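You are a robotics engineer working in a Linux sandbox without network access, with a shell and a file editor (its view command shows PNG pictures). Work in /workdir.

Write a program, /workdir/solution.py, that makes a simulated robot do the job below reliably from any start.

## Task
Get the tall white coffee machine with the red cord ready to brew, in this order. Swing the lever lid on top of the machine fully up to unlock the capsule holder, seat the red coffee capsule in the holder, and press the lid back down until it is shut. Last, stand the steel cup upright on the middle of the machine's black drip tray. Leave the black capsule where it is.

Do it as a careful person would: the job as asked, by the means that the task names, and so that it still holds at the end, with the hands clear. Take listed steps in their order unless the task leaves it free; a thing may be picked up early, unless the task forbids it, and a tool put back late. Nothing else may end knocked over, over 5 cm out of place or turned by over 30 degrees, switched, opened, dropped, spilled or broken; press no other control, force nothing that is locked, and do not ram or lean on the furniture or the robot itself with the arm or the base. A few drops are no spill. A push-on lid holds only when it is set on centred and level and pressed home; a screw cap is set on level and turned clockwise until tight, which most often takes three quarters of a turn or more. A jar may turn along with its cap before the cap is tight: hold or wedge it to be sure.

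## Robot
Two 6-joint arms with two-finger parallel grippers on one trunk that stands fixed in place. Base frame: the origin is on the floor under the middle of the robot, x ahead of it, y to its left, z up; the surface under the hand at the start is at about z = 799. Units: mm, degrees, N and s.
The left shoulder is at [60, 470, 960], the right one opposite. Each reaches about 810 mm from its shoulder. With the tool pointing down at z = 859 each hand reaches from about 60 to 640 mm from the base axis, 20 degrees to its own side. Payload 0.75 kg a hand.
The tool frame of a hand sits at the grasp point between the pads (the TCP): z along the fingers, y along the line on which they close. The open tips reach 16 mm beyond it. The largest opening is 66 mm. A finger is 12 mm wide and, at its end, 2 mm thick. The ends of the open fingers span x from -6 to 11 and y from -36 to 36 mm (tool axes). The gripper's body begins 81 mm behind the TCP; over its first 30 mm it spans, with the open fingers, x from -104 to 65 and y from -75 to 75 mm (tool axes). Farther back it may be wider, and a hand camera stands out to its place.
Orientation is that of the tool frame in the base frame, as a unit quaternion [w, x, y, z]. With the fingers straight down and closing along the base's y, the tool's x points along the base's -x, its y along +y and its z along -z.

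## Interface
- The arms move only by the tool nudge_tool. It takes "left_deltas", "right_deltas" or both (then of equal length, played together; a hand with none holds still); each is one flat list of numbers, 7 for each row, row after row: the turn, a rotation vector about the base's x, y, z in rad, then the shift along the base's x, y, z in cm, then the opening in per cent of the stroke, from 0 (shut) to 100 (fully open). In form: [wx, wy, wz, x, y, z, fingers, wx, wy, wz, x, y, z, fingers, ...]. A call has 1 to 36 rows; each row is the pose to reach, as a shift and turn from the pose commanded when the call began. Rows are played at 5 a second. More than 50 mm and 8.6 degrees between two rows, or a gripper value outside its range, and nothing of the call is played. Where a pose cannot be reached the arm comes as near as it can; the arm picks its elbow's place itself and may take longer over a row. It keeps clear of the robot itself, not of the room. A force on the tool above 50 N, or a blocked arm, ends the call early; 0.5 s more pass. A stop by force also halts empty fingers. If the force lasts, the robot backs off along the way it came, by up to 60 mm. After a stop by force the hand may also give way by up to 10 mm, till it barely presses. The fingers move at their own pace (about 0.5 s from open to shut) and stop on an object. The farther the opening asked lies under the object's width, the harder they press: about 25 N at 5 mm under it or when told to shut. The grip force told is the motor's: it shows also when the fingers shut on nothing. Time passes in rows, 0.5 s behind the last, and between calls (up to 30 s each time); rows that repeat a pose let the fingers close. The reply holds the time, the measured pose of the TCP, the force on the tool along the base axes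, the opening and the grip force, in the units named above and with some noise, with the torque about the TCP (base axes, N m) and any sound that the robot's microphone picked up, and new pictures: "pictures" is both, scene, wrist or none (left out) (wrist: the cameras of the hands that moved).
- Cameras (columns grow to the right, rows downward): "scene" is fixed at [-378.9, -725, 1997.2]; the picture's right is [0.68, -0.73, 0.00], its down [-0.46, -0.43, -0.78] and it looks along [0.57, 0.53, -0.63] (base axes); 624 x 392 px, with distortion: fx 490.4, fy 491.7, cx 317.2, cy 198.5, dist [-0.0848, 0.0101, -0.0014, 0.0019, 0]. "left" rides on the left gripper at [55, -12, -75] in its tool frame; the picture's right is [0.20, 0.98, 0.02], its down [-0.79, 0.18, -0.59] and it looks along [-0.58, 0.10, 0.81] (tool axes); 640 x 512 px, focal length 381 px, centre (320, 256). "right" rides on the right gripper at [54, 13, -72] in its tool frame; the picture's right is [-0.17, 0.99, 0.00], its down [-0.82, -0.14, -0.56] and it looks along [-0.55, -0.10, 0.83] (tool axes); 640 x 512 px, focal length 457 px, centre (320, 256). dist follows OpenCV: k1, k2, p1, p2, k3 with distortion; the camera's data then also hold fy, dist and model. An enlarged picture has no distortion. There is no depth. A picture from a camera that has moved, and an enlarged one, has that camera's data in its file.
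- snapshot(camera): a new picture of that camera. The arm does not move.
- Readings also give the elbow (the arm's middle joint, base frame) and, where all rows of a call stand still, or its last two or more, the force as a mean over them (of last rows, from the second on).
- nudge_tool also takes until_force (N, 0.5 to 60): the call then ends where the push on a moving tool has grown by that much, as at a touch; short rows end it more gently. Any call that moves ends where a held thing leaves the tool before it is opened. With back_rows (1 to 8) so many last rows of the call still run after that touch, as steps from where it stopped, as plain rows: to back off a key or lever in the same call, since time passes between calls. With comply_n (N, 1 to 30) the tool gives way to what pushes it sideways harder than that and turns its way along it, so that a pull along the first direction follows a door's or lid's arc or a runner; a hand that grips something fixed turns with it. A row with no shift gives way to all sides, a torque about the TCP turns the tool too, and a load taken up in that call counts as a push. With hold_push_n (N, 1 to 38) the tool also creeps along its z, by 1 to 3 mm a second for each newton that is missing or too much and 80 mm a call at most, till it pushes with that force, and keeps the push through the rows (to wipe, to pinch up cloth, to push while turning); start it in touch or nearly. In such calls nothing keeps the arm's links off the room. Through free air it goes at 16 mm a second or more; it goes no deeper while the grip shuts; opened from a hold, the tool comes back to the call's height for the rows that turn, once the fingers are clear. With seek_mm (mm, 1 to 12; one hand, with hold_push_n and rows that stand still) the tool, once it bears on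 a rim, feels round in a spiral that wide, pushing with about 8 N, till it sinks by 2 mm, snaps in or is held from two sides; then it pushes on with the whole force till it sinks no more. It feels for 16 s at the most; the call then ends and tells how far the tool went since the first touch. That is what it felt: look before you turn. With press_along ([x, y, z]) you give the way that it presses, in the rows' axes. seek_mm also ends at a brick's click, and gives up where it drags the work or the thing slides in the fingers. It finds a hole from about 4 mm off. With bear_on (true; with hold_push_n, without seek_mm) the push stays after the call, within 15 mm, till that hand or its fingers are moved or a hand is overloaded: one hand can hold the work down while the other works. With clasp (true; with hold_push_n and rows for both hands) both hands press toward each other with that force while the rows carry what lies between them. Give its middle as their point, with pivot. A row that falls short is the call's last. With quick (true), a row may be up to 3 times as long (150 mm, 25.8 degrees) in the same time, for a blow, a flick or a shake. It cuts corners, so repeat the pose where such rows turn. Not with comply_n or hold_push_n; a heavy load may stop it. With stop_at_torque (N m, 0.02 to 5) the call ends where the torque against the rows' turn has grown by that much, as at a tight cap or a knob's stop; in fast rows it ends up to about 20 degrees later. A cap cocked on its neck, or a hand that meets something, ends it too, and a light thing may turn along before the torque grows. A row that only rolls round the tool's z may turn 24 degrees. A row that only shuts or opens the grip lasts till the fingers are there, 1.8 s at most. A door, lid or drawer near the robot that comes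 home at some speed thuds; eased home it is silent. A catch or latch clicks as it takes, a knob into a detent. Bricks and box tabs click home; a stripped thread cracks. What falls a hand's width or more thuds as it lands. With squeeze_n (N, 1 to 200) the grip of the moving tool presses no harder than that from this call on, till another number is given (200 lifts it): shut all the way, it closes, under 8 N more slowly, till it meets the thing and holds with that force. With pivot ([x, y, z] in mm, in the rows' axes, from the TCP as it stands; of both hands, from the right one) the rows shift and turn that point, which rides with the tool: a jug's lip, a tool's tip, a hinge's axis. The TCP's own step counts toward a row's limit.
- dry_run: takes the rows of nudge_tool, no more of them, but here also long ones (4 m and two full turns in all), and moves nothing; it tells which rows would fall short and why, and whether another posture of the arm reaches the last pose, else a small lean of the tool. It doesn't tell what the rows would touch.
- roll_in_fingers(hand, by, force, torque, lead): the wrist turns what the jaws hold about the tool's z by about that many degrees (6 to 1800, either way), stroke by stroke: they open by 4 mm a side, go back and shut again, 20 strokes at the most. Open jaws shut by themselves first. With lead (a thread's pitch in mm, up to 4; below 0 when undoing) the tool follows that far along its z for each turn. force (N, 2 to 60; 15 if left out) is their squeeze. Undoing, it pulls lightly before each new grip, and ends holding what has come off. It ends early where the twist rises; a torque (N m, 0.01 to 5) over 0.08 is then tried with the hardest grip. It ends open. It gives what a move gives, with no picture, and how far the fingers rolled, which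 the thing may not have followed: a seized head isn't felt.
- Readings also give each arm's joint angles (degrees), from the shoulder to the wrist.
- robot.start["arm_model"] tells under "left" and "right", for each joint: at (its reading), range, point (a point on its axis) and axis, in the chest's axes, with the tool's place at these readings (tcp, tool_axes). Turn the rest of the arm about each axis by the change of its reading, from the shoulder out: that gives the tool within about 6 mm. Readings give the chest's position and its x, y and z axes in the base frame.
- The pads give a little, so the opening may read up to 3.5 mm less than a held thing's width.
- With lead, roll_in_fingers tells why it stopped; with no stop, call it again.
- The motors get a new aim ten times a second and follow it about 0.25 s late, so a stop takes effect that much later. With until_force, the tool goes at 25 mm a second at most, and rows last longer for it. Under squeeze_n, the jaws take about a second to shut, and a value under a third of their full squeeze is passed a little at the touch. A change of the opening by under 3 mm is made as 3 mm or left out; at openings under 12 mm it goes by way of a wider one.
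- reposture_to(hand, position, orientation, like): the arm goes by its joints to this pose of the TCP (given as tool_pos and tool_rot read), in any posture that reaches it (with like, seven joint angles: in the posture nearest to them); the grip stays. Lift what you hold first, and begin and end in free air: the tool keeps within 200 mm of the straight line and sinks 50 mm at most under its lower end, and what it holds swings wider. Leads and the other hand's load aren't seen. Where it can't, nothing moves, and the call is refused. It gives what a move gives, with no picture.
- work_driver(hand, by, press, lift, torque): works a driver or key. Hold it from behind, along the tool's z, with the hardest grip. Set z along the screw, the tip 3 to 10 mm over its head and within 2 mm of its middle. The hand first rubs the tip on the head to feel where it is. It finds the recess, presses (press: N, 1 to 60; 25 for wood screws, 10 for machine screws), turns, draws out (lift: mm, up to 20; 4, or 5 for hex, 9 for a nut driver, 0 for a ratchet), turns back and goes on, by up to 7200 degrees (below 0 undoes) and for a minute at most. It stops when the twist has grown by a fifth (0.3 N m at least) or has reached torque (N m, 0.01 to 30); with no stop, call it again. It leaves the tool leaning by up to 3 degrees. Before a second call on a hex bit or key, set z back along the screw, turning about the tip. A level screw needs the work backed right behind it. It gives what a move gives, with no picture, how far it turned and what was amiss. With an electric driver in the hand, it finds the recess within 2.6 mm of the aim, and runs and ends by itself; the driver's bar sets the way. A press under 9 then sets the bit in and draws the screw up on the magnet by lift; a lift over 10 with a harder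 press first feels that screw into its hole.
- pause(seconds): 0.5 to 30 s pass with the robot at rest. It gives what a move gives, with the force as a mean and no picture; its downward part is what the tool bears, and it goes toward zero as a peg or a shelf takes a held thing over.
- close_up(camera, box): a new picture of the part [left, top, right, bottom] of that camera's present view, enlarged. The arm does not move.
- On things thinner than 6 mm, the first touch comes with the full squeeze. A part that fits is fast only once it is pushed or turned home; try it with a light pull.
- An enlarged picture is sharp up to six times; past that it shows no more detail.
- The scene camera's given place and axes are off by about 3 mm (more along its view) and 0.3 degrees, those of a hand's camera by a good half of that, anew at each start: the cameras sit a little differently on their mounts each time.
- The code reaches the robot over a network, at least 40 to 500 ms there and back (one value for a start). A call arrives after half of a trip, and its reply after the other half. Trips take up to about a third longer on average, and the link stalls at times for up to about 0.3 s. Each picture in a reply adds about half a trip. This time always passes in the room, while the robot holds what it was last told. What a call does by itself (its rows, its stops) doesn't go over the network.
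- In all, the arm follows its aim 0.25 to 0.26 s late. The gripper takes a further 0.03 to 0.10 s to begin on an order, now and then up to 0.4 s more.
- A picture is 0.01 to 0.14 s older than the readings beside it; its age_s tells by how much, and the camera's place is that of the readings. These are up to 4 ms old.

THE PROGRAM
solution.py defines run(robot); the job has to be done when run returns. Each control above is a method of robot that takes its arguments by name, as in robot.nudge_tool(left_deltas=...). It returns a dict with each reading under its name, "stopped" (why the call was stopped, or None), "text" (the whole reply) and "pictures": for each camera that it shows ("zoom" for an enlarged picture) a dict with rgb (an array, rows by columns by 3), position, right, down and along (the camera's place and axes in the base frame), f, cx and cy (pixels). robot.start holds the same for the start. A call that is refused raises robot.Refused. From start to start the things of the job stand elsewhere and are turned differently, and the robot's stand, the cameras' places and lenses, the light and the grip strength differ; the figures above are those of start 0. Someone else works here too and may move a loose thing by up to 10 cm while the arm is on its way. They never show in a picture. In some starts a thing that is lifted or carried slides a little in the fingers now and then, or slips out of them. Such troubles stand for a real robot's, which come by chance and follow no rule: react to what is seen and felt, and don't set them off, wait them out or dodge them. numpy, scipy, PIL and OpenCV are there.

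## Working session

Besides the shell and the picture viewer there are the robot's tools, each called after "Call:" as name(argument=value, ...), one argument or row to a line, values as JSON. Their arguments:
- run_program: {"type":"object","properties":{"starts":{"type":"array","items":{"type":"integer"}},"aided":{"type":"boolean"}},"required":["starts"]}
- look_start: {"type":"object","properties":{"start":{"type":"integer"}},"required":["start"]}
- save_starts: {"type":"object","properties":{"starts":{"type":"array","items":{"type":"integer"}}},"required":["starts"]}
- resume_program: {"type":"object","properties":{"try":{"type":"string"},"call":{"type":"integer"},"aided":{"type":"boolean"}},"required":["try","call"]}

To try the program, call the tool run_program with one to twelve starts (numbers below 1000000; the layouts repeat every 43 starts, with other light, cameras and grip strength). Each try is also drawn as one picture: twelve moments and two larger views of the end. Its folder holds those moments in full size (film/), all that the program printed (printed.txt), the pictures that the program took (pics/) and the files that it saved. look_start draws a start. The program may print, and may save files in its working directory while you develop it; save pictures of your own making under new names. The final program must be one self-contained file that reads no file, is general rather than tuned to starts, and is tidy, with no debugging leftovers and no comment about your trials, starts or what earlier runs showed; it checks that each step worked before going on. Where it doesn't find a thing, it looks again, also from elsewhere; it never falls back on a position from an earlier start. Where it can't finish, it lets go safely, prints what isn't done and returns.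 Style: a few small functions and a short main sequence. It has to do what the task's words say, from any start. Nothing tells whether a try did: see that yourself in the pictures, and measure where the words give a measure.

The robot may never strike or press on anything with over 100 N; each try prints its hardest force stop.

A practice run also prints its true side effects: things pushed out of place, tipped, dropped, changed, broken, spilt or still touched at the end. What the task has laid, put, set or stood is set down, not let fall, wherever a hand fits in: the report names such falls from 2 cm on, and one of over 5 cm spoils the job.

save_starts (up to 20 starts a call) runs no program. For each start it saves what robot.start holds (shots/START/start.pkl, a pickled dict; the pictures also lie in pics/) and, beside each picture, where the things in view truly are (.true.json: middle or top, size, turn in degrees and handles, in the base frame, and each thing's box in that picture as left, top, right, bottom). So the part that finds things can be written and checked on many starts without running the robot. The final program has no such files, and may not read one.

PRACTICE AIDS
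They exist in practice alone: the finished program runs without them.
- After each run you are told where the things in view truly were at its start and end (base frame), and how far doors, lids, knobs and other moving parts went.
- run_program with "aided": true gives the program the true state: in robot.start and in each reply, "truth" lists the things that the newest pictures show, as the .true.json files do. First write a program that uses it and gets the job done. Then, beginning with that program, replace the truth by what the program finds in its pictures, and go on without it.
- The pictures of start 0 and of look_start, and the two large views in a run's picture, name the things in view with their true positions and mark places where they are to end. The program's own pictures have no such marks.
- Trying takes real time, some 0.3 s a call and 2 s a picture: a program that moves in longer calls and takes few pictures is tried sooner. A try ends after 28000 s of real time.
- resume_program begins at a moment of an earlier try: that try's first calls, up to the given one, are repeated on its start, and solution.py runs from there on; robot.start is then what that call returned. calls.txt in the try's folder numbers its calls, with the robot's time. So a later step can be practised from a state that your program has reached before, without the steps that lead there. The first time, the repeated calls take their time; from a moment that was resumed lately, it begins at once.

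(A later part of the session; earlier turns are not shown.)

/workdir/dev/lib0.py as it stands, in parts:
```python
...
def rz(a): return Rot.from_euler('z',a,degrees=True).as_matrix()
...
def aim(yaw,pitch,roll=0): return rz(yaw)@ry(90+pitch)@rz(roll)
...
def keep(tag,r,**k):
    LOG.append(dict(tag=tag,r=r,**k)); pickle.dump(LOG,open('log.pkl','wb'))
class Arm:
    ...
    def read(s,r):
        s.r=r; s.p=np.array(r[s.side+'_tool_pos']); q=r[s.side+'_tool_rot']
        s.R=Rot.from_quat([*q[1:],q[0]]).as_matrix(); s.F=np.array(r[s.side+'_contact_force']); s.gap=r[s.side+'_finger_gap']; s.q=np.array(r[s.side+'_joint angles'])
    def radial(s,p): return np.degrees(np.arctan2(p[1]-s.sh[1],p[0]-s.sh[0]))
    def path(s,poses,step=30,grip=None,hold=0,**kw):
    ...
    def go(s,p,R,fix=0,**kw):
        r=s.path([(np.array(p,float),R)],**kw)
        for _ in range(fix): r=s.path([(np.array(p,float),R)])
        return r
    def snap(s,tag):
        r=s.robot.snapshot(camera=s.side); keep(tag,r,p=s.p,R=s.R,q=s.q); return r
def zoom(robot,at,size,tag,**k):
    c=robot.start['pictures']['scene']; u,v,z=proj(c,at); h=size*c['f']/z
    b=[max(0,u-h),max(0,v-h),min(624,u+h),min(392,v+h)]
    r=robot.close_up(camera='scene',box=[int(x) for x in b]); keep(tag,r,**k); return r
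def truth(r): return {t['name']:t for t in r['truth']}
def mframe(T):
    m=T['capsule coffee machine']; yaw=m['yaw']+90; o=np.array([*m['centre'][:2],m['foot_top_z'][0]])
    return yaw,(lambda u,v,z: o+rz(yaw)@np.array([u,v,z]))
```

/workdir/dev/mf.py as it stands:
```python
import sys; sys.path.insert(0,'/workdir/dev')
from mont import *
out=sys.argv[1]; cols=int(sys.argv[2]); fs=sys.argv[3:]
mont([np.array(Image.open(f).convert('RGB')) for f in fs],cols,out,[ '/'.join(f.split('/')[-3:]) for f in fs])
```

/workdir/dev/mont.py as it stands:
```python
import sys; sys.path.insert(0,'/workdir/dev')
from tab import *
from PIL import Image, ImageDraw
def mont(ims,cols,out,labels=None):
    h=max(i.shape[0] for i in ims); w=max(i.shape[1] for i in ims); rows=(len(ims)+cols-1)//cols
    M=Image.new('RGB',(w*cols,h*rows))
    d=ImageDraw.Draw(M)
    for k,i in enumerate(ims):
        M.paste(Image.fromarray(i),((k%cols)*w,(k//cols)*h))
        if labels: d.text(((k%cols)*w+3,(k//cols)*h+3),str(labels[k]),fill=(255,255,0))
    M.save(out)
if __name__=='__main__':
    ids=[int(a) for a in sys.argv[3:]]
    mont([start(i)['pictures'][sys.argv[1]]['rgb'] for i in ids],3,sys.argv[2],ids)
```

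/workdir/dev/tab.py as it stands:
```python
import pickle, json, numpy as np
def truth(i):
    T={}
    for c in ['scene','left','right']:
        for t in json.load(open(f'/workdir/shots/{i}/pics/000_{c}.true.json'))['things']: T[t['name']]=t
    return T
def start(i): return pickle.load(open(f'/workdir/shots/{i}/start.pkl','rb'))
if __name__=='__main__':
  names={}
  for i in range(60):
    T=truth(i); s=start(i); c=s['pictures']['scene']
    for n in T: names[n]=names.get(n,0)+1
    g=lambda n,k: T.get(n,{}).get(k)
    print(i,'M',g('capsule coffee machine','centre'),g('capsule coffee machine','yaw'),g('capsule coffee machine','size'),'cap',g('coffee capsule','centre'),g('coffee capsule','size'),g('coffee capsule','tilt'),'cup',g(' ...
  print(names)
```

```bash
cd /workdir && sed -i 's/^LOG=\[\]/LOG=[]; np.set_printoptions(suppress=True,linewidth=200)/; s/(.left_.,.right_.,.chest./("left","right","chest"/' dev/lib0.py; python3 - <<'E'
import re
t=open('/workdir/runs/007_start29/log.txt').read().replace('\n  ',' ').replace('\n -',' -')
t=re.sub(r'\{"right joints[^\]]*\]','',t); t=re.sub(r'-?\d\.\d+e[+-]\d+',lambda m:'%.0f'%float(m.group(0)),t); t=re.sub(' +',' ',t)
print('\n'.join(t.split('\n')[10:]))
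E
python3 dev/mf.py dev/m1.png 3 runs/007_start29/pics/0[0-9][0-9]_right.png; python3 dev/mf.py dev/m2.png 3 $(ls runs/007_start29/pics/*_zoom.png | sed '8d')
```

```text
right t 15.5 to [ 455.3 -385.5 1134. ] err [-2.2 -0.7 6.8] [ 0.3 -0.5 0. ] F [-0.6 0.1 9.2] q [ 11.9 -25.2 0. 138.3 -0.4 -23.6 0.5] gap 0.0 }
right t 16.3 to [ 455.3 -385.5 1134. ] err [ 0.1 -1. -0.5] [ 0. -0.3 -0.2] F [-0.1 -0.2 8.8] q [ 12 -24 0 139 0 -25 -0] gap 0.0 }
right t 18.8 to [ 532.4 -383.5 1135. ] err [-2.8 1.8 -6.2] [-0.2 0.9 0.5] F [-13.2 -2.1 -3.2] q [ 10.5 -9.5 0. 125.9 -0.9 -25.4 0.6] gap 0.0 }
right t 19.6 to [ 532.4 -383.5 1135. ] err [ 0.4 -1.7 -1.9] [-0.1 0.2 -0.7] F [-13.5 -4. -0.9] q [ 10.4 -9.1 0. 125.2 1.6 -25.9 -1.6] gap 0.0 }
right t 23.3 to [ 550.6 -382.5 1210.9] err [ 5. 0.8 -6.5] [-0.1 0.6 0.2] F [-7.6 -2.2 -8.7] q [ 10. -9.5 0. 110.8 -1.4 -10.6 1.4] gap 0.0 }
lid 28.5
right t 26.7 to [ 599.1 -379.7 1258.8] err [-2.9 1.2 6.8] [ 0.2 -1. 0.1] F [-15.5 -4. -9.3] q [ 9.7 -2.9 0. 93. -2.9 -1. 2.8] gap 0.0 }
lid 57.8
right t 30.0 to [ 665.2 -376.1 1276. ] err [ 1.1 0.2 -1.2] [0.2 0.5 0.2] F [-19.8 -2.7 -10.7] q [ 8.7 11. 0. 72.7 2.3 6.8 -2.1] gap 0.0 }
lid 85.6
right t 33.2 to [ 705.8 -373.9 1269.2] err [-1.6 -0.2 4.2] [-0.1 -0.4 -0.3] F [-30. -5.1 -12. ] q [ 8.6 19.4 0. 61.2 -2. 9.1 1.8] gap 0.0 }
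lid 100.0
right t 34.8 to [ 625. -385.5 1272.8] err [ 11.8 2. -15.5] [-0.5 1.3 0.1] F [17.7 3.9 9.7] q [ 8.6 4.6 0. 84.1 -6.1 2.4 5.7] gap 0.0 }
right t 36.4 to [ 505.2 -382.9 1259. ] err [-0.6 -3.9 0.6] [ 0.3 -0. -0.6] F [ 1.8 -0.2 -8. ] q [ 10.5 -12.4 0. 84.3 0.2 48. 0. ] gap 66.0 }
right t 37.2 to [ 505.2 -382.9 1259. ] err [-2.5 0.4 2.7] [ 0.1 -0.1 0.2] F [ -1.1 -1.8 -10.2] q [ 11. -12.4 0. 83.9 0.5 48.5 -0.4] gap 66.0 }
lid 79.0
right t 39.4 to [ 485.2 -383.9 1229. ] err [-7.1 -0.3 13.2] [ 0.2 -1.5 0.2] F [-19.5 -4.4 -22.8] q [ 12 11 0 40 -0 107 -0] gap 66.0 }
right t 40.2 to [ 485.2 -383.9 1229. ] err [-0.5 1. 3.2] [-0.1 -0.2 0.2] F [-8.9 -0.8 -7.1] q [ 12 13 0 40 0 107 -0] gap 66.0 }
lid 79.0
right t 41.5 to [ 495.2 -383.4 1209. ] err [-5.4 1. 9.4] [ 2.2 -10.9 0.3] F [-8.6 -1.1 -6.1] q [ 11.5 28. 0. 15.5 0. 125.3 0. ] gap 66.0 {'right hand out of reach, approached as far as the arm can': 'row 2 (row 2: joint 5 at its end (1 is at the shoulder); short by 6.0 mm and 5.0 degrees)', "right joints allow a turn about the tool's z of": [170.0, -170.0]}
right t 42.3 to [ 495.2 -383.4 1209. ] err [-2.3 1.3 2.2] [ 2. -9.9 0.2] F [-3.6 -0.4 -5. ] q [12 28 0 17 0 125 0] gap 66.0 {'right hand out of reach, approached as far as the arm can': 'row 1 (row 1: joint 5 at its end (1 is at the shoulder); short by 4.0 mm and 5.0 degrees)', "right joints allow a turn about the tool's z of": [170.0, -170.0]}
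lid 79.0
right t 43.7 to [ 545.2 -380.8 1179. ] err [-6.1 -0.8 4.7] [0.1 0.2 0. ] F [-19.5 -3.2 -13.2] q [ 10.4 30. 0. 21.5 0.3 113.8 0. ] gap 66.0 }
right t 44.6 to [ 545.2 -380.8 1179. ] err [-0.4 -1.1 2.8] [ 0.2 -0.7 -0.1] F [-2.9 -0.3 2.4] q [ 10 30 0 22 0 112 -0] gap 66.0 }
lid 79.0
right t 46.0 to [ 575.1 -379.2 1159. ] err [ 7.5 1.6 -24.1] [-0.7 2.8 -0.1] F [26. 4.5 12.3] q [10.2 18.7 0. 54.3 -0.4 79.9 0.1] gap 66.0 }
right t 46.9 to [ 575.1 -379.2 1159. ] err [ 1.9 0.7 -0.8] [ 0.2 -0.2 -0.1] F [ 0.4 1.4 -10. ] q [10. 16.3 0. 54.3 0.1 79.1 0.1] gap 66.0 }
lid 79.0
right t 49.3 to [ 358.6 -450.6 1209. ] err [ 1.3 0.8 20.7] [ 0.2 -2.3 0.2] F [13.7 1.8 12.8] q [ 4 -10 0 69 0 110 -0] gap 66.0 }
```

View /workdir/dev/m1.png

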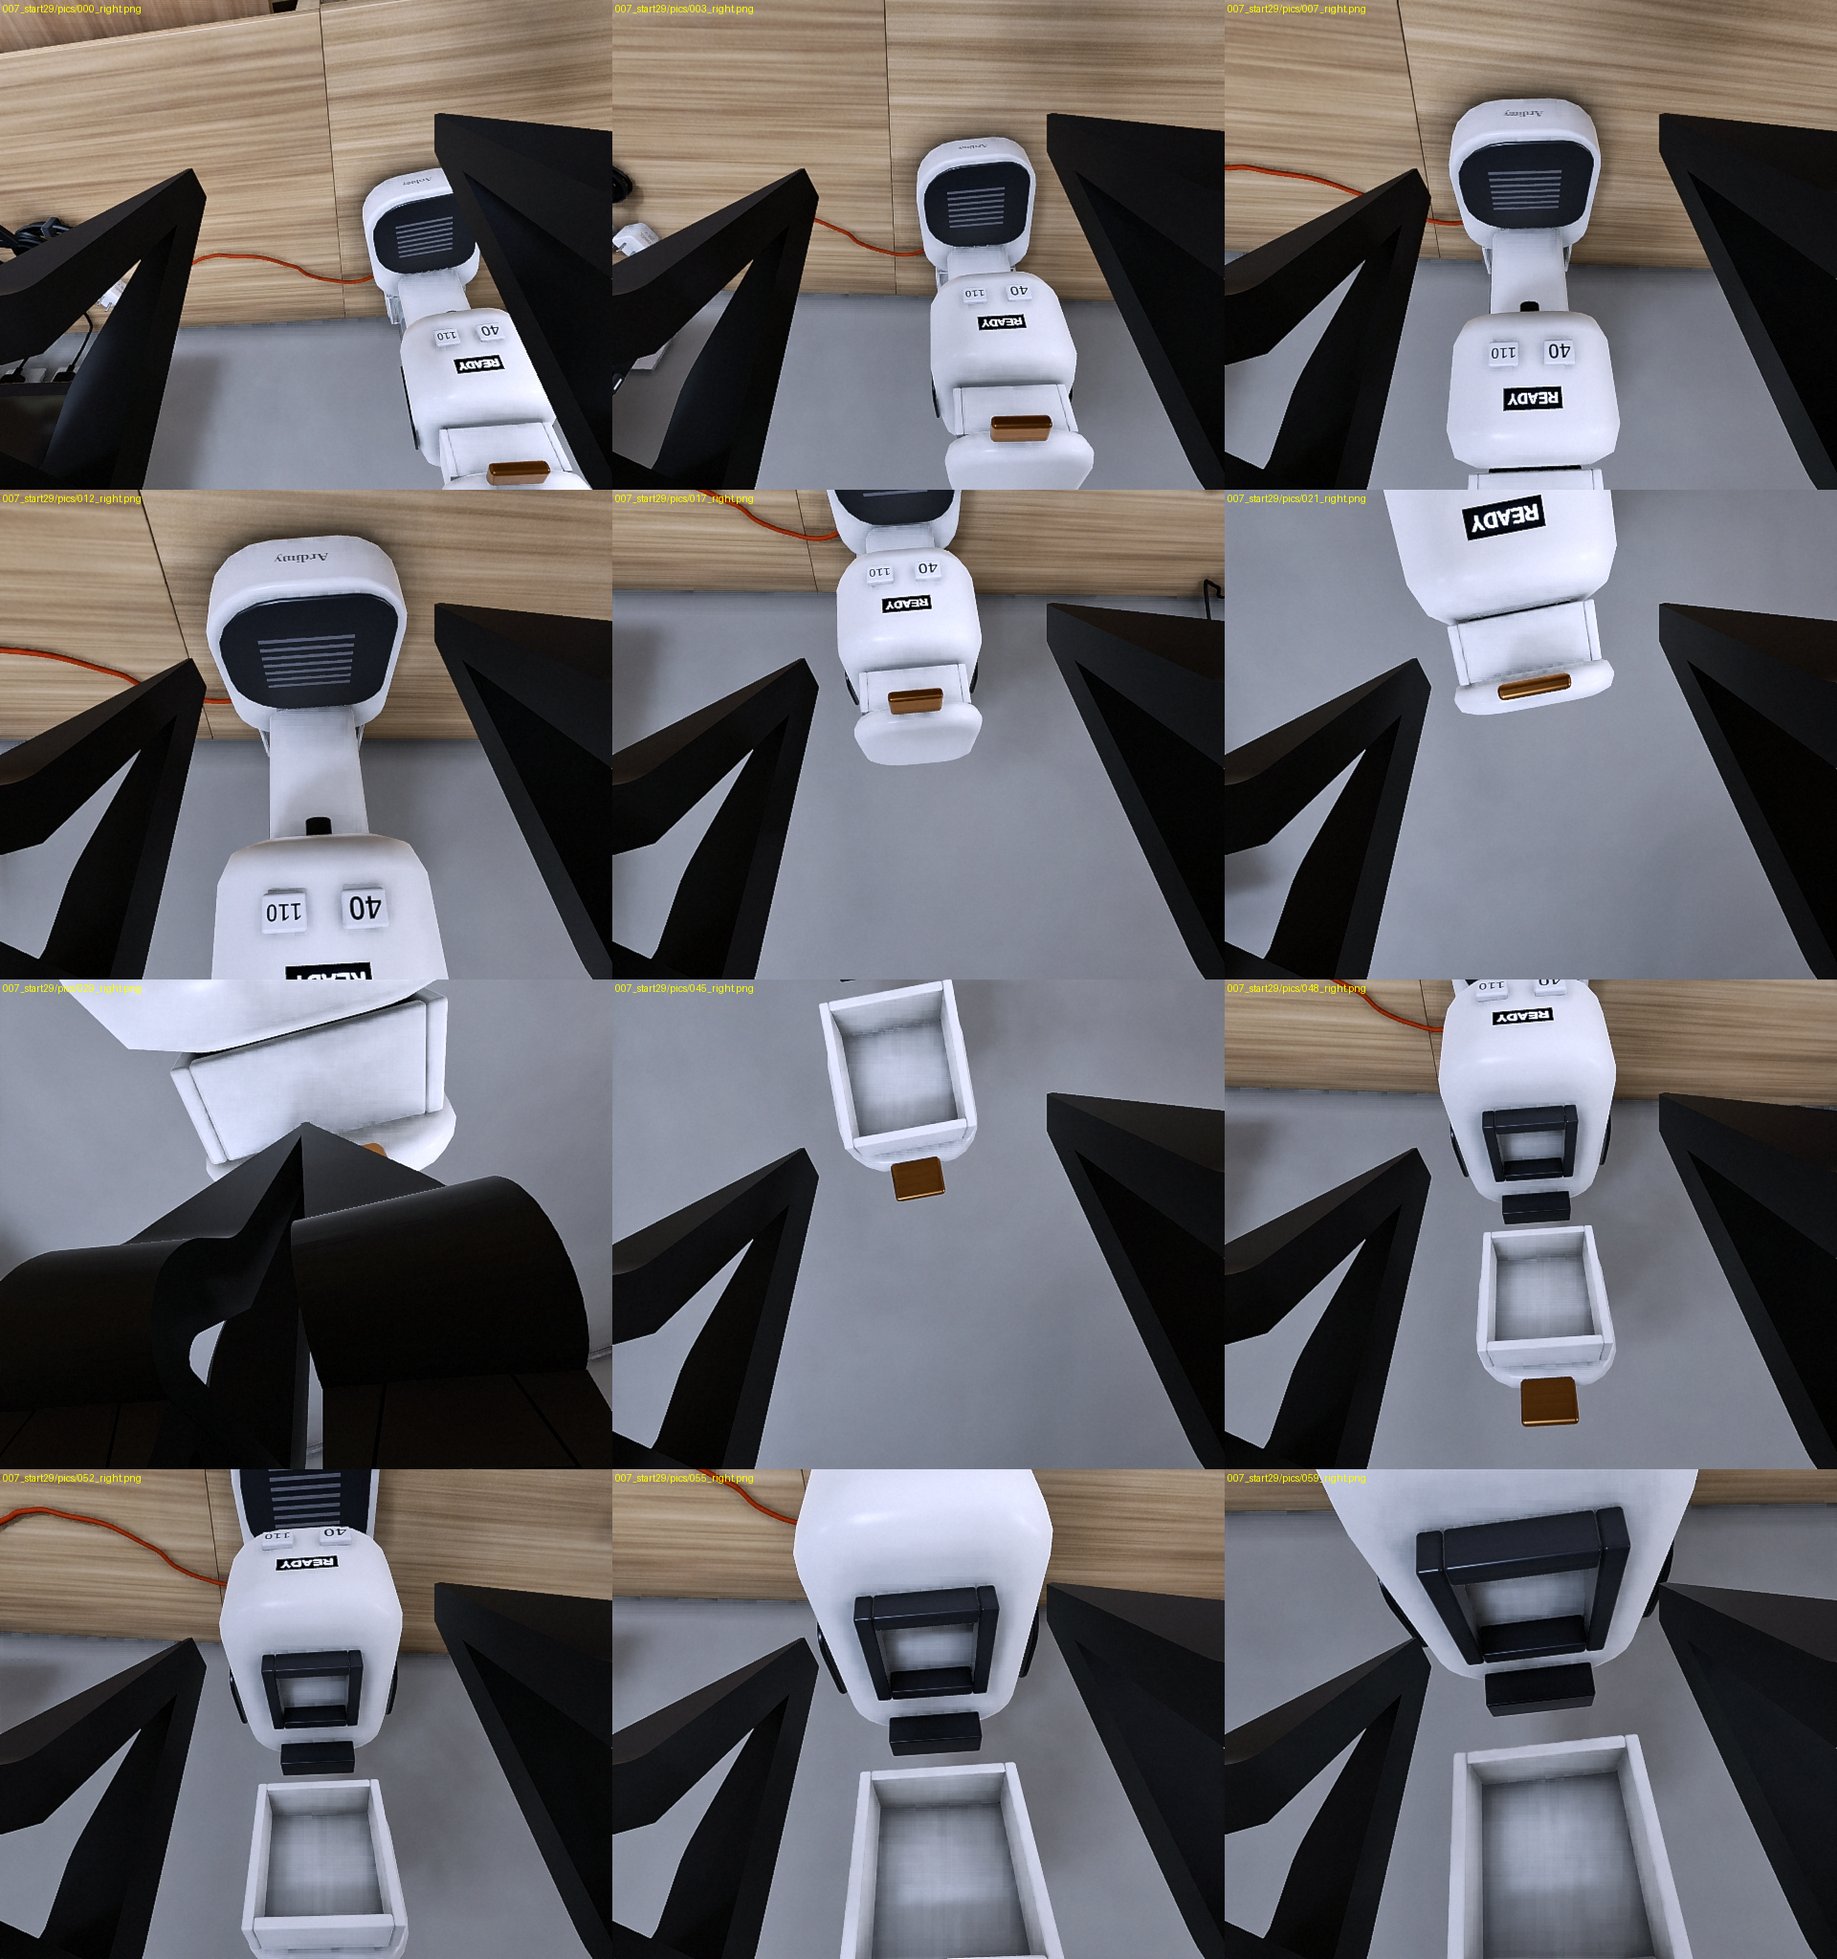

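View /workdir/dev/m2.png

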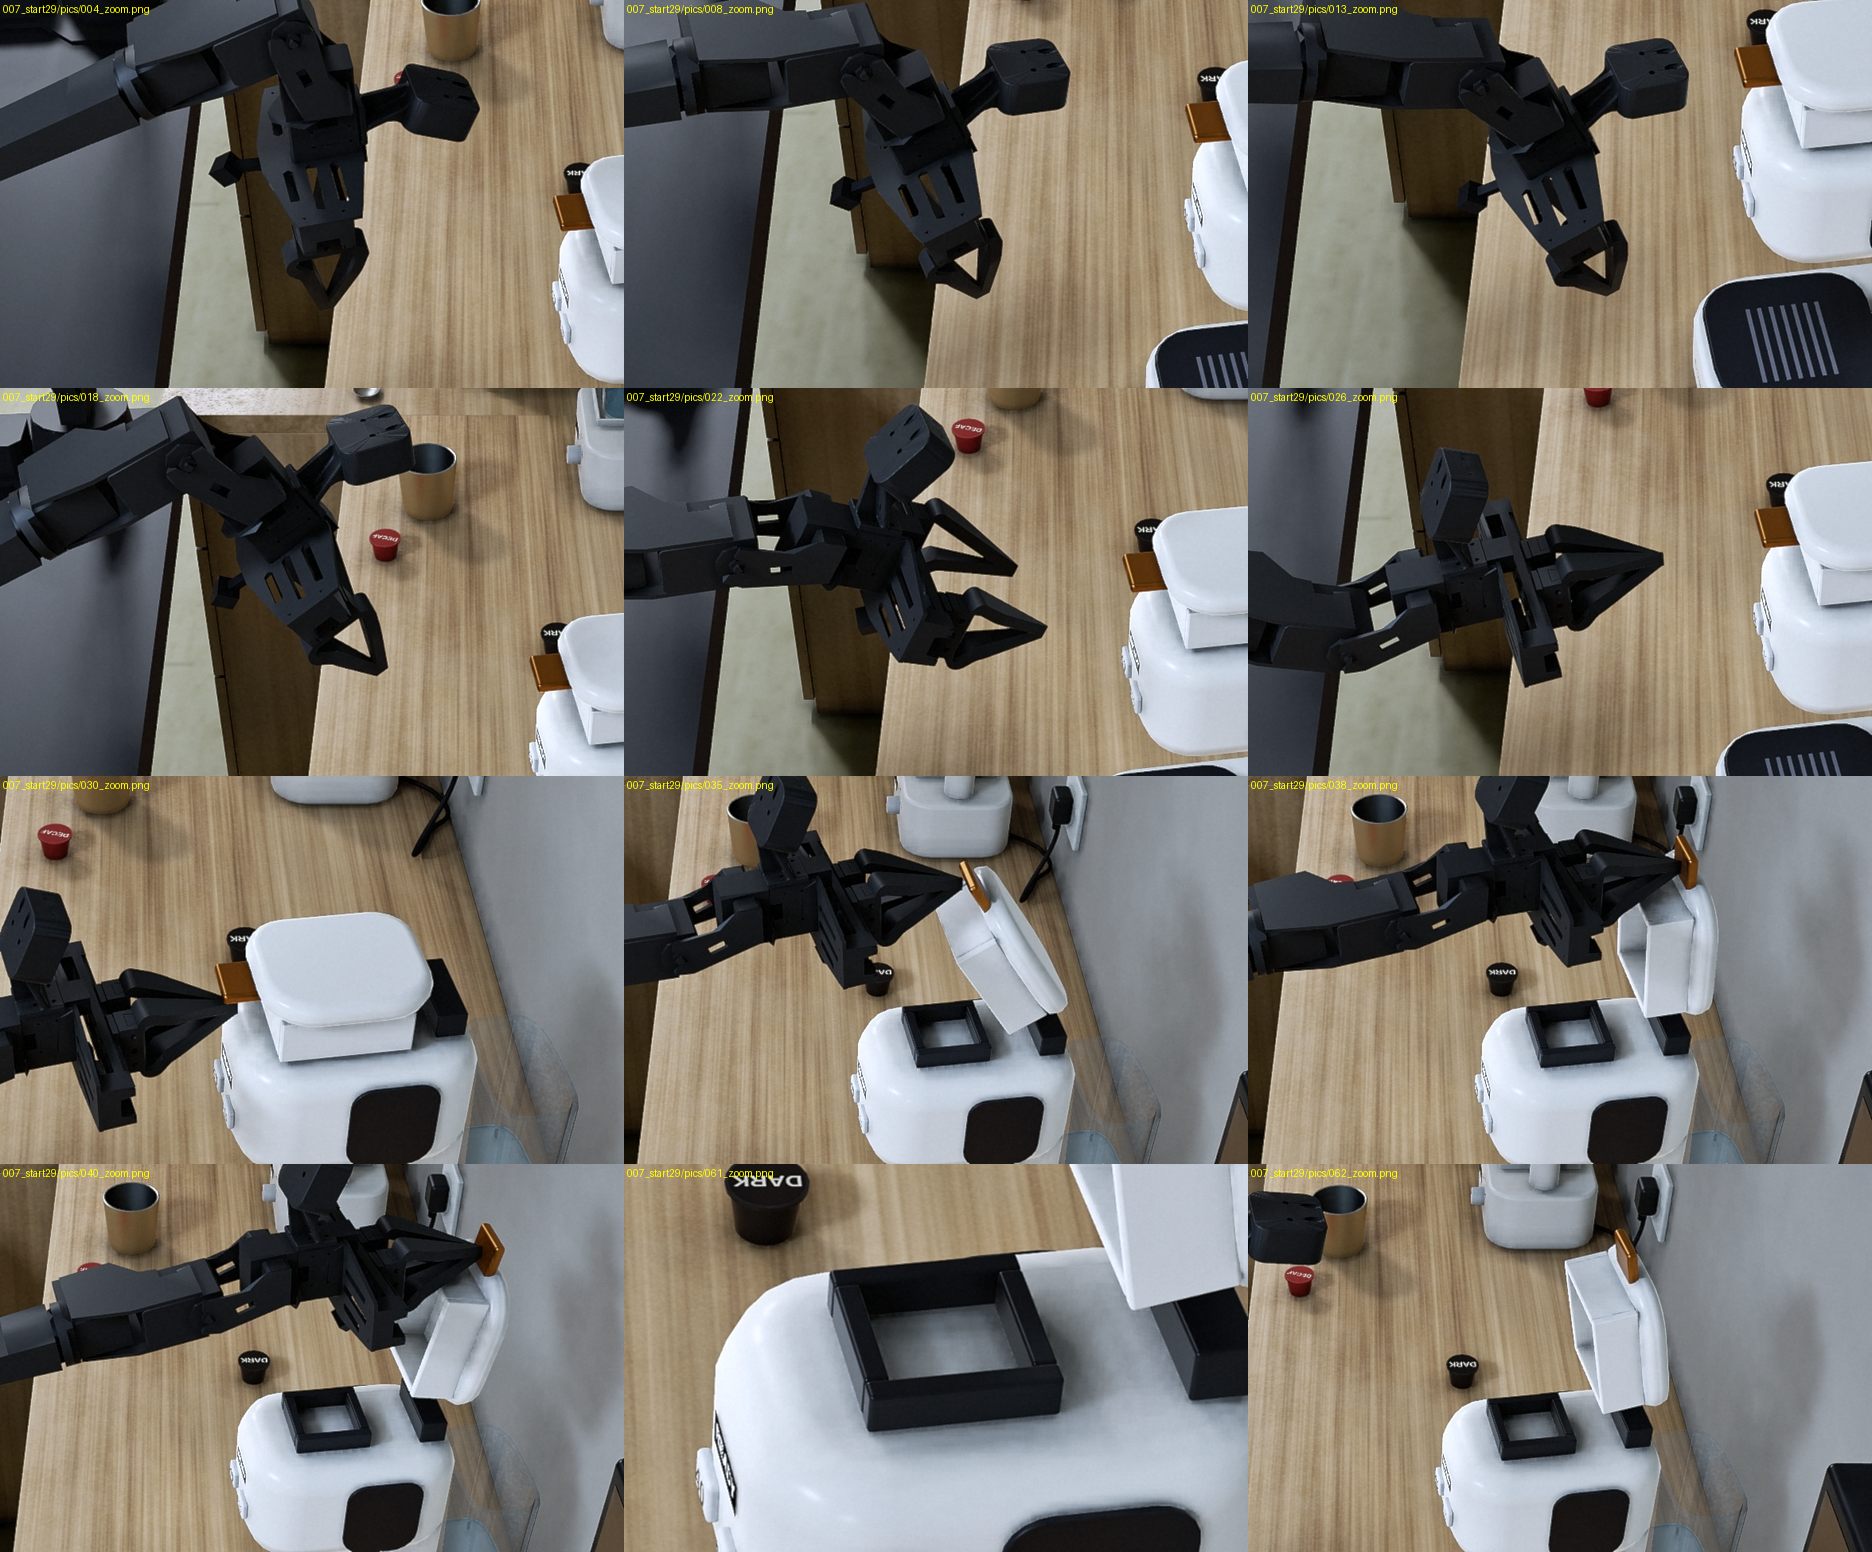

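```bash
cd /workdir && cat > dev/e3.py <<'E'
def run(robot):
    T=truth(robot.start); yaw,M=mframe(T); a=Arm(robot,'right')
    keep('start',robot.start)
    calls=[]; nt=robot.nudge_tool
    class W:
        start=robot.start; snapshot=staticmethod(robot.snapshot)
        def nudge_tool(s,**k):
            r=nt(**k); calls.append((k,{x:y for x,y in r.items() if x not in('pictures','truth')})); pickle.dump(calls,open('calls.pkl','wb')); return r
    a.robot=W()
    rng=np.random.default_rng(1)
    zoom(robot,M(-30,0,170),200,'machine')
    for k in range(14):
        pitch=rng.uniform(45,85); look=np.radians(pitch-33); d=rng.uniform(150,260); 
        c=M(-100,0,rng.uniform(150,220)); ya=a.radial(c)+rng.uniform(-20,20)
        p=c-d*(rz(ya)@[np.cos(look),0,-np.sin(look)]); p[2]=max(p[2],1000)
        R=aim(ya,pitch,rng.uniform(-15,15))
        a.go(p,R); a.snap(f'look{k}')
        for j in range(4):
            s=[2,5,10,20][j]
            a.go(a.p+rng.uniform(-s,s,3),Rot.from_rotvec(rng.uniform(-s,s,3)/300).as_matrix()@a.R,step=rng.choice([5,30]),hold=int(rng.choice([0,3])))
        if k%3==0: a.snap(f'lookb{k}')
E
cat dev/lib0.py dev/e3.py > solution.py
python3 - <<'E'
import sys; sys.path.insert(0,'/workdir/dev')
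from tab import *
D={}
for i in range(43):
    T=truth(i); T.update({k:v for k,v in (truth(i+43) if i<17 else {}).items() if k not in T}); m=T['capsule coffee machine']; y=np.radians(m['yaw']+90); o=np.array([*m['centre'][:2],m['foot_top_z'][0]])
    R=np.array([[np.cos(y),-np.sin(y),0],[np.sin(y),np.cos(y),0],[0,0,1]])
    for n,t in T.items():
        for k in ['centre','top','pivot','handles']:
            if k in t: D.setdefault((n,k),[]).append((np.ravel(t[k])-o)@R)
for k,v in D.items(): print(k,len(v),np.mean(v,0).round(1),np.std(v,0).round(1))
E
```

```text
('capsule lid', 'centre') 43 [-45.4   0.5 344.1] [0.4 0.4 0.3]
('capsule lid', 'pivot') 43 [ 2.50e+01 -1.00e-01  3.35e+02] [0.3 0.5 0. ]
('capsule lid', 'handles') 43 [-1.169e+02 -1.000e-01  3.460e+02] [0.4 0.7 0. ]
('coffee capsule', 'centre') 43 [-138.6  528.6   13.7] [50.6 44.2  0.4]
('steel cup', 'centre') 43 [-104.2  653.3   40.1] [62.6 70.2  2. ]
('coffee machine drip tray', 'top') 42 [-76.9  -0.   67. ] [0.4 0.5 0. ]
('long coffee key', 'centre') 28 [-117.4  -18.2  243. ] [0.4 0.6 0. ]
('long coffee key', 'handles') 28 [-120.   -18.1  243. ] [0.4 0.8 0. ]
('television power key', 'centre') 15 [ -34.6 -396.1  265.1] [1.8 0.4 0.3]
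('television power key', 'handles') 15 [ -34.1 -393.6  265.1] [1.8 0.4 0.3]
('espresso key', 'centre') 26 [-117.4   17.9  243. ] [0.5 0.7 0. ]
('espresso key', 'handles') 26 [-120.   18.  243.] [0.5 0.8 0. ]
('capsule coffee machine', 'centre') 43 [  0.    0.  162.3] [0.  0.  0.5]
('capsule holder', 'top') 19 [-5.01e+01 -1.00e-01  3.05e+02] [0.4 0.5 0. ]
('humidifier mist dial', 'centre') 16 [ 81.  772.7  42. ] [3.  0.5 0. ]
('humidifier mist dial', 'pivot') 16 [ 89.6 771.3  42. ] [2.9 0.6 0. ]
('humidifier mist dial', 'handles') 16 [ 78.8 773.   42. ] [2.9 0.5 0. ]
('humidifier tank', 'centre') 13 [171.2 815.9 155. ] [3.4 0.9 0. ]
('long spoon', 'centre') 13 [-157.5 1124.7    2.5] [4.3 0.8 0.5]
('humidifier', 'centre') 2 [169.1 786.2 125. ] [1.9 0.4 0. ]
('coffee machine tank', 'centre') 1 [100.    0.3 140. ] [0. 0. 0.]
```

Call:
run_program(
  starts=[3,46,21],
  aided=true,
)

```text
start 3: the program ran to its end; ended at 100 s after 90 calls; force stops 0; side effects: none; picture: runs/008_start3/film.png
truly, at the start (base frame, mm): capsule lid middle [627.0, -384.0, 1143.0], turned to -0.0 degrees (shut 0.0, open 100.0); coffee capsule middle [497.0, 152.0, 813.0], turned 71.0 degrees; capsule holder top [623.0, -385.0, 1104.0], turned -88.0 degrees; steel cup middle [576.0, 285.0, 839.0], turned -118.0 degrees; coffee machine drip tray top [596.0, -386.0, 866.0], turned -88.0 degrees; long coffee key middle [556.0, -405.0, 1042.0], slid to -0.0 (shut 0.0, open 2.0); espresso key middle [555.0, -369.0, 1042.0], slid to -0.0 (shut 0.0, open 2.0); capsule coffee machine middle [673.0, -383.0, 961.0], turned -88.0 degrees
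truly, at the end (base frame, mm): capsule lid middle [627.0, -384.0, 1143.0], turned to -0.0 degrees (shut 0.0, open 100.0); coffee capsule middle [497.0, 152.0, 813.0], turned 71.0 degrees; steel cup middle [576.0, 285.0, 839.0], turned -118.0 degrees; coffee machine drip tray top [596.0, -386.0, 866.0], turned -88.0 degrees; long coffee key middle [556.0, -405.0, 1042.0], slid to -0.0 (shut 0.0, open 2.0); espresso key middle [555.0, -369.0, 1042.0], slid to -0.0 (shut 0.0, open 2.0); capsule coffee machine middle [673.0, -383.0, 961.0], turned -88.0 degrees; coffee machine tank middle [773.0, -379.0, 939.0], turned -88.0 degrees
truly, parts that move: capsule lid turns from 0 (shut) to 100 (open) degrees: -0 at the start, -0 to -0 on the way, -0 at the end; long coffee key slides from 0 (shut) to 2 (open) mm: -0 at the start, -0 to -0 on the way, -0 at the end; espresso key slides from 0 (shut) to 2 (open) mm: -0 at the start, -0 to -0 on the way, -0 at the end; television power key slides from 0 (shut) to 2 (open) mm: -0 at the start, -0 to -0 on the way, -0 at the end

start 46: the program ran to its end; ended at 91 s after 90 calls; force stops 0; side effects: none; picture: runs/008_start46/film.png
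truly, at the start (base frame, mm): capsule lid middle [627.0, -384.0, 1143.0], turned to -0.0 degrees (shut 0.0, open 100.0); coffee capsule middle [497.0, 152.0, 813.0], turned 71.0 degrees; capsule holder top [623.0, -385.0, 1104.0], turned -88.0 degrees; steel cup middle [576.0, 285.0, 839.0], turned -118.0 degrees; coffee machine drip tray top [596.0, -386.0, 866.0], turned -88.0 degrees; long coffee key middle [556.0, -405.0, 1042.0], slid to -0.0 (shut 0.0, open 2.0); espresso key middle [555.0, -369.0, 1042.0], slid to -0.0 (shut 0.0, open 2.0); capsule coffee machine middle [673.0, -383.0, 961.0], turned -88.0 degrees
truly, at the end (base frame, mm): capsule lid middle [627.0, -384.0, 1143.0], turned to -0.0 degrees (shut 0.0, open 100.0); coffee capsule middle [497.0, 152.0, 813.0], turned 71.0 degrees; steel cup middle [576.0, 285.0, 839.0], turned -118.0 degrees; coffee machine drip tray top [596.0, -386.0, 866.0], turned -88.0 degrees; long coffee key middle [556.0, -405.0, 1042.0], slid to -0.0 (shut 0.0, open 2.0); espresso key middle [555.0, -369.0, 1042.0], slid to -0.0 (shut 0.0, open 2.0); capsule coffee machine middle [673.0, -383.0, 961.0], turned -88.0 degrees; coffee machine tank middle [773.0, -379.0, 939.0], turned -88.0 degrees
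truly, parts that move: capsule lid turns from 0 (shut) to 100 (open) degrees: -0 at the start, -0 to -0 on the way, -0 at the end; long coffee key slides from 0 (shut) to 2 (open) mm: -0 at the start, -0 to -0 on the way, -0 at the end; espresso key slides from 0 (shut) to 2 (open) mm: -0 at the start, -0 to -0 on the way, -0 at the end; television power key slides from 0 (shut) to 2 (open) mm: -0 at the start, -0 to -0 on the way, -0 at the end

start 21: the program ran to its end; ended at 93 s after 90 calls; force stops 0; side effects: none; picture: runs/008_start21/film.png
truly, at the start (base frame, mm): capsule lid middle [442.0, -764.0, 1144.0], turned to -0.0 degrees (shut 0.0, open 100.0); coffee capsule middle [699.0, -302.0, 813.0], turned -106.0 degrees; steel cup middle [725.0, -214.0, 840.0], turned -51.0 degrees; coffee machine drip tray top [415.0, -748.0, 867.0], turned -121.0 degrees; long coffee key middle [370.0, -743.0, 1043.0], slid to -0.0 (shut 0.0, open 2.0); espresso key middle [389.0, -712.0, 1043.0], slid to -0.0 (shut 0.0, open 2.0); capsule coffee machine middle [481.0, -787.0, 962.0], turned -121.0 degrees
truly, at the end (base frame, mm): capsule lid middle [442.0, -764.0, 1144.0], turned to -0.0 degrees (shut 0.0, open 100.0); coffee capsule middle [699.0, -302.0, 813.0], turned -106.0 degrees; steel cup middle [725.0, -214.0, 840.0], turned -51.0 degrees; coffee machine drip tray top [415.0, -748.0, 867.0], turned -121.0 degrees; espresso key middle [389.0, -712.0, 1043.0], slid to -0.0 (shut 0.0, open 2.0); long coffee key middle [370.0, -743.0, 1043.0], slid to -0.0 (shut 0.0, open 2.0); capsule coffee machine middle [481.0, -787.0, 962.0], turned -121.0 degrees; coffee machine tank middle [567.0, -838.0, 940.0], turned -121.0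 degrees
truly, parts that move: capsule lid turns from 0 (shut) to 100 (open) degrees: -0 at the start, -0 to -0 on the way, -0 at the end; long coffee key slides from 0 (shut) to 2 (open) mm: -0 at the start, -0 to -0 on the way, -0 at the end; espresso key slides from 0 (shut) to 2 (open) mm: -0 at the start, -0 to -0 on the way, -0 at the end; television power key slides from 0 (shut) to 2 (open) mm: -0 at the start, -0 to -0 on the way, -0 at the end
```

```bash
cd /workdir && cat > dev/kin.py <<'E'
import numpy as np
from scipy.spatial.transform import Rotation as Rot
np.set_printoptions(suppress=True,linewidth=200,precision=2)
def rot(ax,a): return Rot.from_euler(ax,a,degrees=True).as_matrix()
UP=np.hypot(59.55,300); KINK=np.degrees(np.arctan2(59.55,300))
def fk(q,sh):
    a,b,c,d,e,f=q
    R1=rot('z',a); el=sh+R1@rot('y',b)@[59.55,0,300]; R3=R1@rot('y',b+c-90); w=el+300*R3[:,0]
    R=R3@rot('XYX',[d,e,f])@rot('y',90)
    return w+199.7*R[:,2],R
def ik(p,R,sh,near):
    w=p-199.7*R[:,2]-sh; a=np.degrees(np.arctan2(w[1],w[0])); r=np.hypot(w[0],w[1]); D=np.linalg.norm(w)
    up=np.degrees(np.arctan2(w[2],r)); A=np.degrees(np.arccos(np.clip((UP**2+D*D-9e4)/(2*UP*D),-1,1))); B=np.degrees(np.arccos(np.clip((9e4+D*D-UP**2)/(600*D),-1,1)))
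    b=90-up-A-KINK; c=B-up+90-b
    W=(rot('z',a)@rot('y',b+c-90)).T@R@rot('y',-90)
    d,e,f=Rot.from_matrix(W).as_euler('XYX',degrees=True)
    wr=lambda x:(x+180)%360-180
    return min([np.array([a,b,c,d,e,f]),np.array([a,b,c,wr(d+180),-e,wr(f+180)])],key=lambda q:np.abs(q-near).sum())
def pose(r,s='right'):
    q=r[s+'_tool_rot']; return np.array(r[s+'_tool_pos']),Rot.from_quat([*q[1:],q[0]]).as_matrix()
def joints(r,s='right'):
    g=1 if s=='right' else -1
    return np.array(r[s+'_joint angles'])[[0,1,3,4,5,6]]*[g,1,1,g,1,g]
SH=np.array([60,-470,960.])
E
cat > dev/fr.py <<'E'
from kin import *
import pickle
for st in [3,46,21]:
    C=pickle.load(open(f'/workdir/runs/008_start{st}/calls.pkl','rb')); s0=pickle.load(open(f'/workdir/runs/008_start{st}/log.pkl','rb'))[0]['r']
    p,R=pose(s0); q0=joints(s0); rows=[]
    for k,r in C:
        d=np.array(k['right_deltas']).reshape(-1,7); p=p+d[-1,3:6]*10; R=Rot.from_rotvec(d[-1,:3]).as_matrix()@R
        q=joints(r); qc=ik(p,R,SH,q); rows.append((q-q0,qc-q,q,np.linalg.norm(fk(q,SH)[0]-pose(r)[0]),len(d),any('reach' in x for x in r))); q0=q
    print(st,'fk err',max(r[3] for r in rows),'unreach',[i for i,r in enumerate(rows) if r[5]])
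    if st==3:
        for r in rows[:22]: print(r[0].round(1),r[1].round(1),r[4])
    dq=np.array([r[0] for r in rows]); e=np.array([r[1] for r in rows])
    for j in range(6):
        P=e[dq[:,j]>0.35,j]; N=e[dq[:,j]<-0.35,j]
        print(j,'pos %.2f %.2f neg %.2f %.2f'%(P.mean(),P.std(),N.mean(),N.std()),len(P),len(N))
E
cd dev && python3 fr.py
```

```text
3 fk err 0.7002341470082428 unreach []
[-11.8  -0.9  16.1  15.7 -34.4 -46.2] [-0.   0.3 -0.   0.  -0.4 -0.3] 6
[-0.1  0.   0.1  0.5 -0.3 -0.8] [ 0.2 -0.   0.3 -0.3 -0.6  0.3] 4
[ 0.3  0.   1.1 -0.1 -1.1  0.5] [ 0.5 -0.9  0.5 -0.3 -0.7  0.3] 1
[ 0.8 -0.1  0.7 -0.1  0.8 -0.8] [ 0.4 -0.5 -0.1 -0.4  0.1  0.4] 5
[-3.5  0.1  2.4  3.7 -1.5 -1.2] [ 0.2 -0.   0.1 -0.2 -0.4  0.1] 7
[ 35.   16.7 -35.1 -27.1  22.8  77.5] [ 0.1  0.8 -1.6  0.2  0.8  0.3] 7
[ 0.   0.3 -0.7  0.2  0.6  0.2] [-0.3  0.4 -0.9  0.3  0.3  0. ] 4
[ 0.   0.8 -1.5 -0.3  1.4 -0.5] [-0.1  0.3 -0.8  0.2  0.3  0.1] 4
[ 1.6  0.2  0.1 -0.8  0.9  0. ] [ 0.1  0.2  0.1 -0.1  0.2  0. ] 4
[-2.1  0.   5.4  2.  -2.8 -3.8] [-0.4 -1.1 -0.1  0.5 -0.2 -0.3] 1
[-38.4 -20.7  35.6  36.1 -30.  -89. ] [-0.1 -0.6  0.1 -0.  -0.6  0. ] 8
[-0.3 -0.1  0.3  0.4 -0.1 -0.4] [ 0.4 -0.8  0.2 -0.2 -0.9  0.2] 4
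[ 1.4  0.   0.  -1.1 -0.6  1.8] [ 0.8 -0.4 -0.7 -0.8 -0.7  1.1] 4
[ 1.  -1.7  2.2 -0.2 -1.4 -0.2] [ 0.7 -0.8  0.2 -0.5 -0.9  0.5] 1
[-5.2 -0.9  3.4  4.4 -1.3 -9.5] [ 0.  -0.6  0.1 -0.2 -0.9  0. ] 1
[ 20.4  16.1 -31.5 -27.7  22.5  51.7] [ 0.2  0.5 -1.1 -0.2  0.8  0.1] 5
[ 0.1  0.7 -1.  -0.2  1.1  0.1] [ 0.1  0.3 -0.7 -0.3  0.2  0.3] 1
[-0.5  0.1 -0.1  0.3  0.2  0. ] [-0.  -1.   0.2 -0.1 -0.3 -0.1] 2
[-0.8  0.  -0.8  1.2  0.9 -0.1] [-0.1  0.3 -0.6  0.   0.1  0.1] 1
[-1.6 -0.8  4.  -1.3 -3.4 -0.7] [-0.2 -1.3  0.2 -0.1 -0.4 -0.3] 4
[  7.9  12.7 -31.   -4.2  25.6   9.2] [ 0.2  0.5 -1.4 -0.2  1.   0.2] 3
[ 0.2  0.9 -1.5 -0.2  0.9  0.2] [ 0.3  0.  -0.5 -0.4  0.2  0.3] 1
0 pos 0.13 0.24 neg -0.22 0.24 24 20
1 pos 0.44 0.24 neg -0.82 0.34 15 18
2 pos 0.05 0.26 neg -0.95 0.31 28 23
3 pos 0.24 0.42 neg -0.07 0.31 21 25
4 pos 0.37 0.32 neg -0.44 0.29 24 29
5 pos 0.10 0.35 neg -0.23 0.47 29 22
46 fk err 0.7755236175480785 unreach []
0 pos 0.12 0.33 neg -0.15 0.29 26 19
1 pos 0.49 0.25 neg -0.82 0.37 18 19
2 pos -0.11 0.25 neg -0.99 0.33 28 22
3 pos 0.20 0.46 neg 0.02 0.34 19 23
4 pos 0.40 0.31 neg -0.18 0.29 26 31
5 pos -0.00 0.40 neg -0.11 0.50 28 22
21 fk err 0.62794214527392 unreach []
0 pos -0.63 0.46 neg -0.92 0.61 26 26
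1 pos 0.57 0.29 neg -0.82 0.47 19 21
2 pos 0.45 0.24 neg -0.48 0.33 24 20
3 pos 1.17 0.72 neg 0.67 0.33 26 27
4 pos -0.18 0.56 neg -0.76 0.55 27 23
5 pos -0.78 0.66 neg -1.30 0.96 32 27
```

```bash
cd /workdir/dev && cat > fr2.py <<'E'
from kin import *
import pickle
from scipy.optimize import least_squares
for st in [3,46,21]:
    C=pickle.load(open(f'/workdir/runs/008_start{st}/calls.pkl','rb')); s0=pickle.load(open(f'/workdir/runs/008_start{st}/log.pkl','rb'))[0]['r']
    def res(x,cart=False):
        p,R=pose(s0); q0=ik(p,R,SH,joints(s0)); p=p+x[:3]; R=Rot.from_rotvec(x[3:6],degrees=True).as_matrix()@R; out=[]
        for k,r in C:
            d=np.array(k['right_deltas']).reshape(-1,7); p=p+d[-1,3:6]*10; R=Rot.from_rotvec(d[-1,:3]).as_matrix()@R
            pm,Rm=pose(r)
            q=ik(pm,Rm,SH,joints(r)); qc=ik(p,R,SH,q)
            l1=np.sin(np.radians(q[1]+KINK)); l2=np.cos(np.radians(q[1]+q[2]-90)); l3=np.hypot(*Rm[:2,2])
            sag=np.array([0,x[12]*l1+x[13]*l2+x[14]*l3,x[15]*l2+x[16]*l3,0,x[17]*l3,0])
            pred=np.clip(q0,qc+sag-x[6:12],qc+sag+x[6:12])
            if cart:
                pp,Rp=fk(pred,SH); out.append([*(pm-pp),*Rot.from_matrix(Rm@Rp.T).as_rotvec(degrees=True)])
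            else: out.append(q-pred)
            q0=q
        return np.array(out)
    f=least_squares(lambda x:res(x).ravel(),np.r_[np.zeros(6),.2,.7,.5,.15,.4,.15,np.zeros(6)],diff_step=None,max_nfev=12)
    print(st,f.x[:6],f.x[6:12],f.x[12:],'rms',res(f.x).std(0),res(f.x,True).std(0))
    if st==3: print(res(f.x,True)[:20].round(1))
E
python3 fr2.py
```

```text
3 [-0.87 -0.06  1.61 -0.08 -0.43 -0.01] [0.25 0.79 0.49 0.26 0.36 0.25] [ 0.65  0.83 -0.56  0.43 -0.27  0.33] rms [0.13 0.18 0.26 0.25 0.25 0.29] [0.64 0.69 1.03 0.17 0.2  0.18]
[[-1.8 -0.1  3.5 -0.1 -0.6 -0.3]
 [ 0.3  0.4  1.2  0.1 -0.3  0.2]
 [ 0.4 -0.2  1.5  0.1 -0.  -0.2]
 [-1.3 -0.1 -1.  -0.2  0.2  0.5]
 [ 0.3 -0.8  0.6 -0.  -0.3 -0.1]
 [-0.9 -1.6 -0.4 -0.  -0.3  0.1]
 [-0.6  0.1  0.2  0.1  0.  -0.1]
 [ 0.2 -0.7  0.7 -0.3 -0.2  0.3]
 [ 0.2 -0.4 -0.6 -0.   0.3 -0.2]
 [ 0.4 -0.2 -0.7  0.  -0.   0. ]
 [-0.3 -0.1  0.4 -0.2 -0.2 -0.1]
 [-0.9 -0.5  0.1  0.   0.1  0. ]
 [-0.1 -1.3  0.4 -0.2 -0.1  0.1]
 [-0.4 -0.9 -0.8 -0.2  0.2  0.2]
 [-0.8  0.8 -0.1  0.   0.1  0.1]
 [ 0.8  0.3 -0.3 -0.2 -0.3 -0.1]
 [ 0.6  0.3 -0.  -0.1  0.2  0. ]
 [-0.1 -0.   1.5  0.2 -0.1 -0.1]
 [-0.  -0.5  1.6  0.1  0.   0. ]
 [ 0.3 -0.6  0.2 -0.2  0.1 -0.1]]
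46 [-1.66 -0.14  1.56 -0.1  -0.54  0.01] [0.23 0.79 0.44 0.24 0.25 0.23] [-0.59  1.38 -1.51  0.2  -0.09  0.29] rms [0.15 0.21 0.24 0.2  0.22 0.23] [0.74 0.78 0.99 0.18 0.18 0.15]
21 [-0.98  1.47  2.04 -0.72 -0.16 -0.08] [0.25 0.75 0.45 0.28 0.28 0.27] [ 0.47  0.87 -0.41  0.12  0.14  0.09] rms [0.17 0.15 0.16 0.19 0.22 0.22] [0.53 0.48 0.76 0.21 0.14 0.16]
```

```bash
cd /workdir/dev && cat > rect.py <<'E'
from kin import *
from tab import *
from mont import mont
import cv2, json
from PIL import Image
def load(f):
    c={k:np.array(v) if isinstance(v,list) else v for k,v in json.load(open(f.replace('.png','.json'))).items()}; c['rgb']=np.array(Image.open(f).convert('RGB')); return c
def mpose(st):
    T=truth(st%43); m=T['capsule coffee machine']; l=T['capsule lid']; d=np.array(l['pivot'])-l['handles'][0]
    y=(m['yaw']+90+np.degrees(np.arctan2(d[1],d[0]))+np.degrees(np.arctan2(-l['axis'][0],l['axis'][1])))/3
    return np.array([*m['centre'][:2],m['foot_top_z'][0]]),rot('z',y)
def rect(c,st,o,ex,ey,half=75,s=4):
    O,R=mpose(st); g=(np.arange(2*half*s)-half*s)/s
    P=O+(np.array(o)+g[None,:,None]*ex-g[:,None,None]*ey)@R.T-c['position']
    z=P@c['along']; im=cv2.remap(c['rgb'],(c['cx']+c['f']*(P@c['right'])/z).astype('f4'),(c['cy']+c['f']*(P@c['down'])/z).astype('f4'),cv2.INTER_CUBIC)
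    im=(255*(im/255)**.6).astype('u1')
    for a in range(-(half//10)*10,half,10):
        for b in range(-(half//10)*10,half,10): cv2.circle(im,((a+half)*s,(b+half)*s),2 if a%50==0 and b%50==0 else 1,(255,0,0) if a==0 or b==0 else (0,255,0),-1)
    return im
if __name__=='__main__':
  X,Y,Z=np.eye(3); r='/workdir/runs/'
  mont([rect(load(r+'008_start3/pics/001_zoom.png'),3,(-77,0,67),-Y,X),rect(load(r+'005_start1/pics/001_zoom.png'),1,(-116,0,250),-Y,Z),
   rect(load(r+'007_start29/pics/062_zoom.png'),29,(0,-62,250),X,Z),rect(load(r+'005_start44/pics/001_zoom.png'),44,(0,62,250),X,Z)],2,'m1.png',['tray -77,0,67','front -116,0,250','right side 0,-62,250','left side'])
E
python3 rect.py
```

```text
(no output)
```

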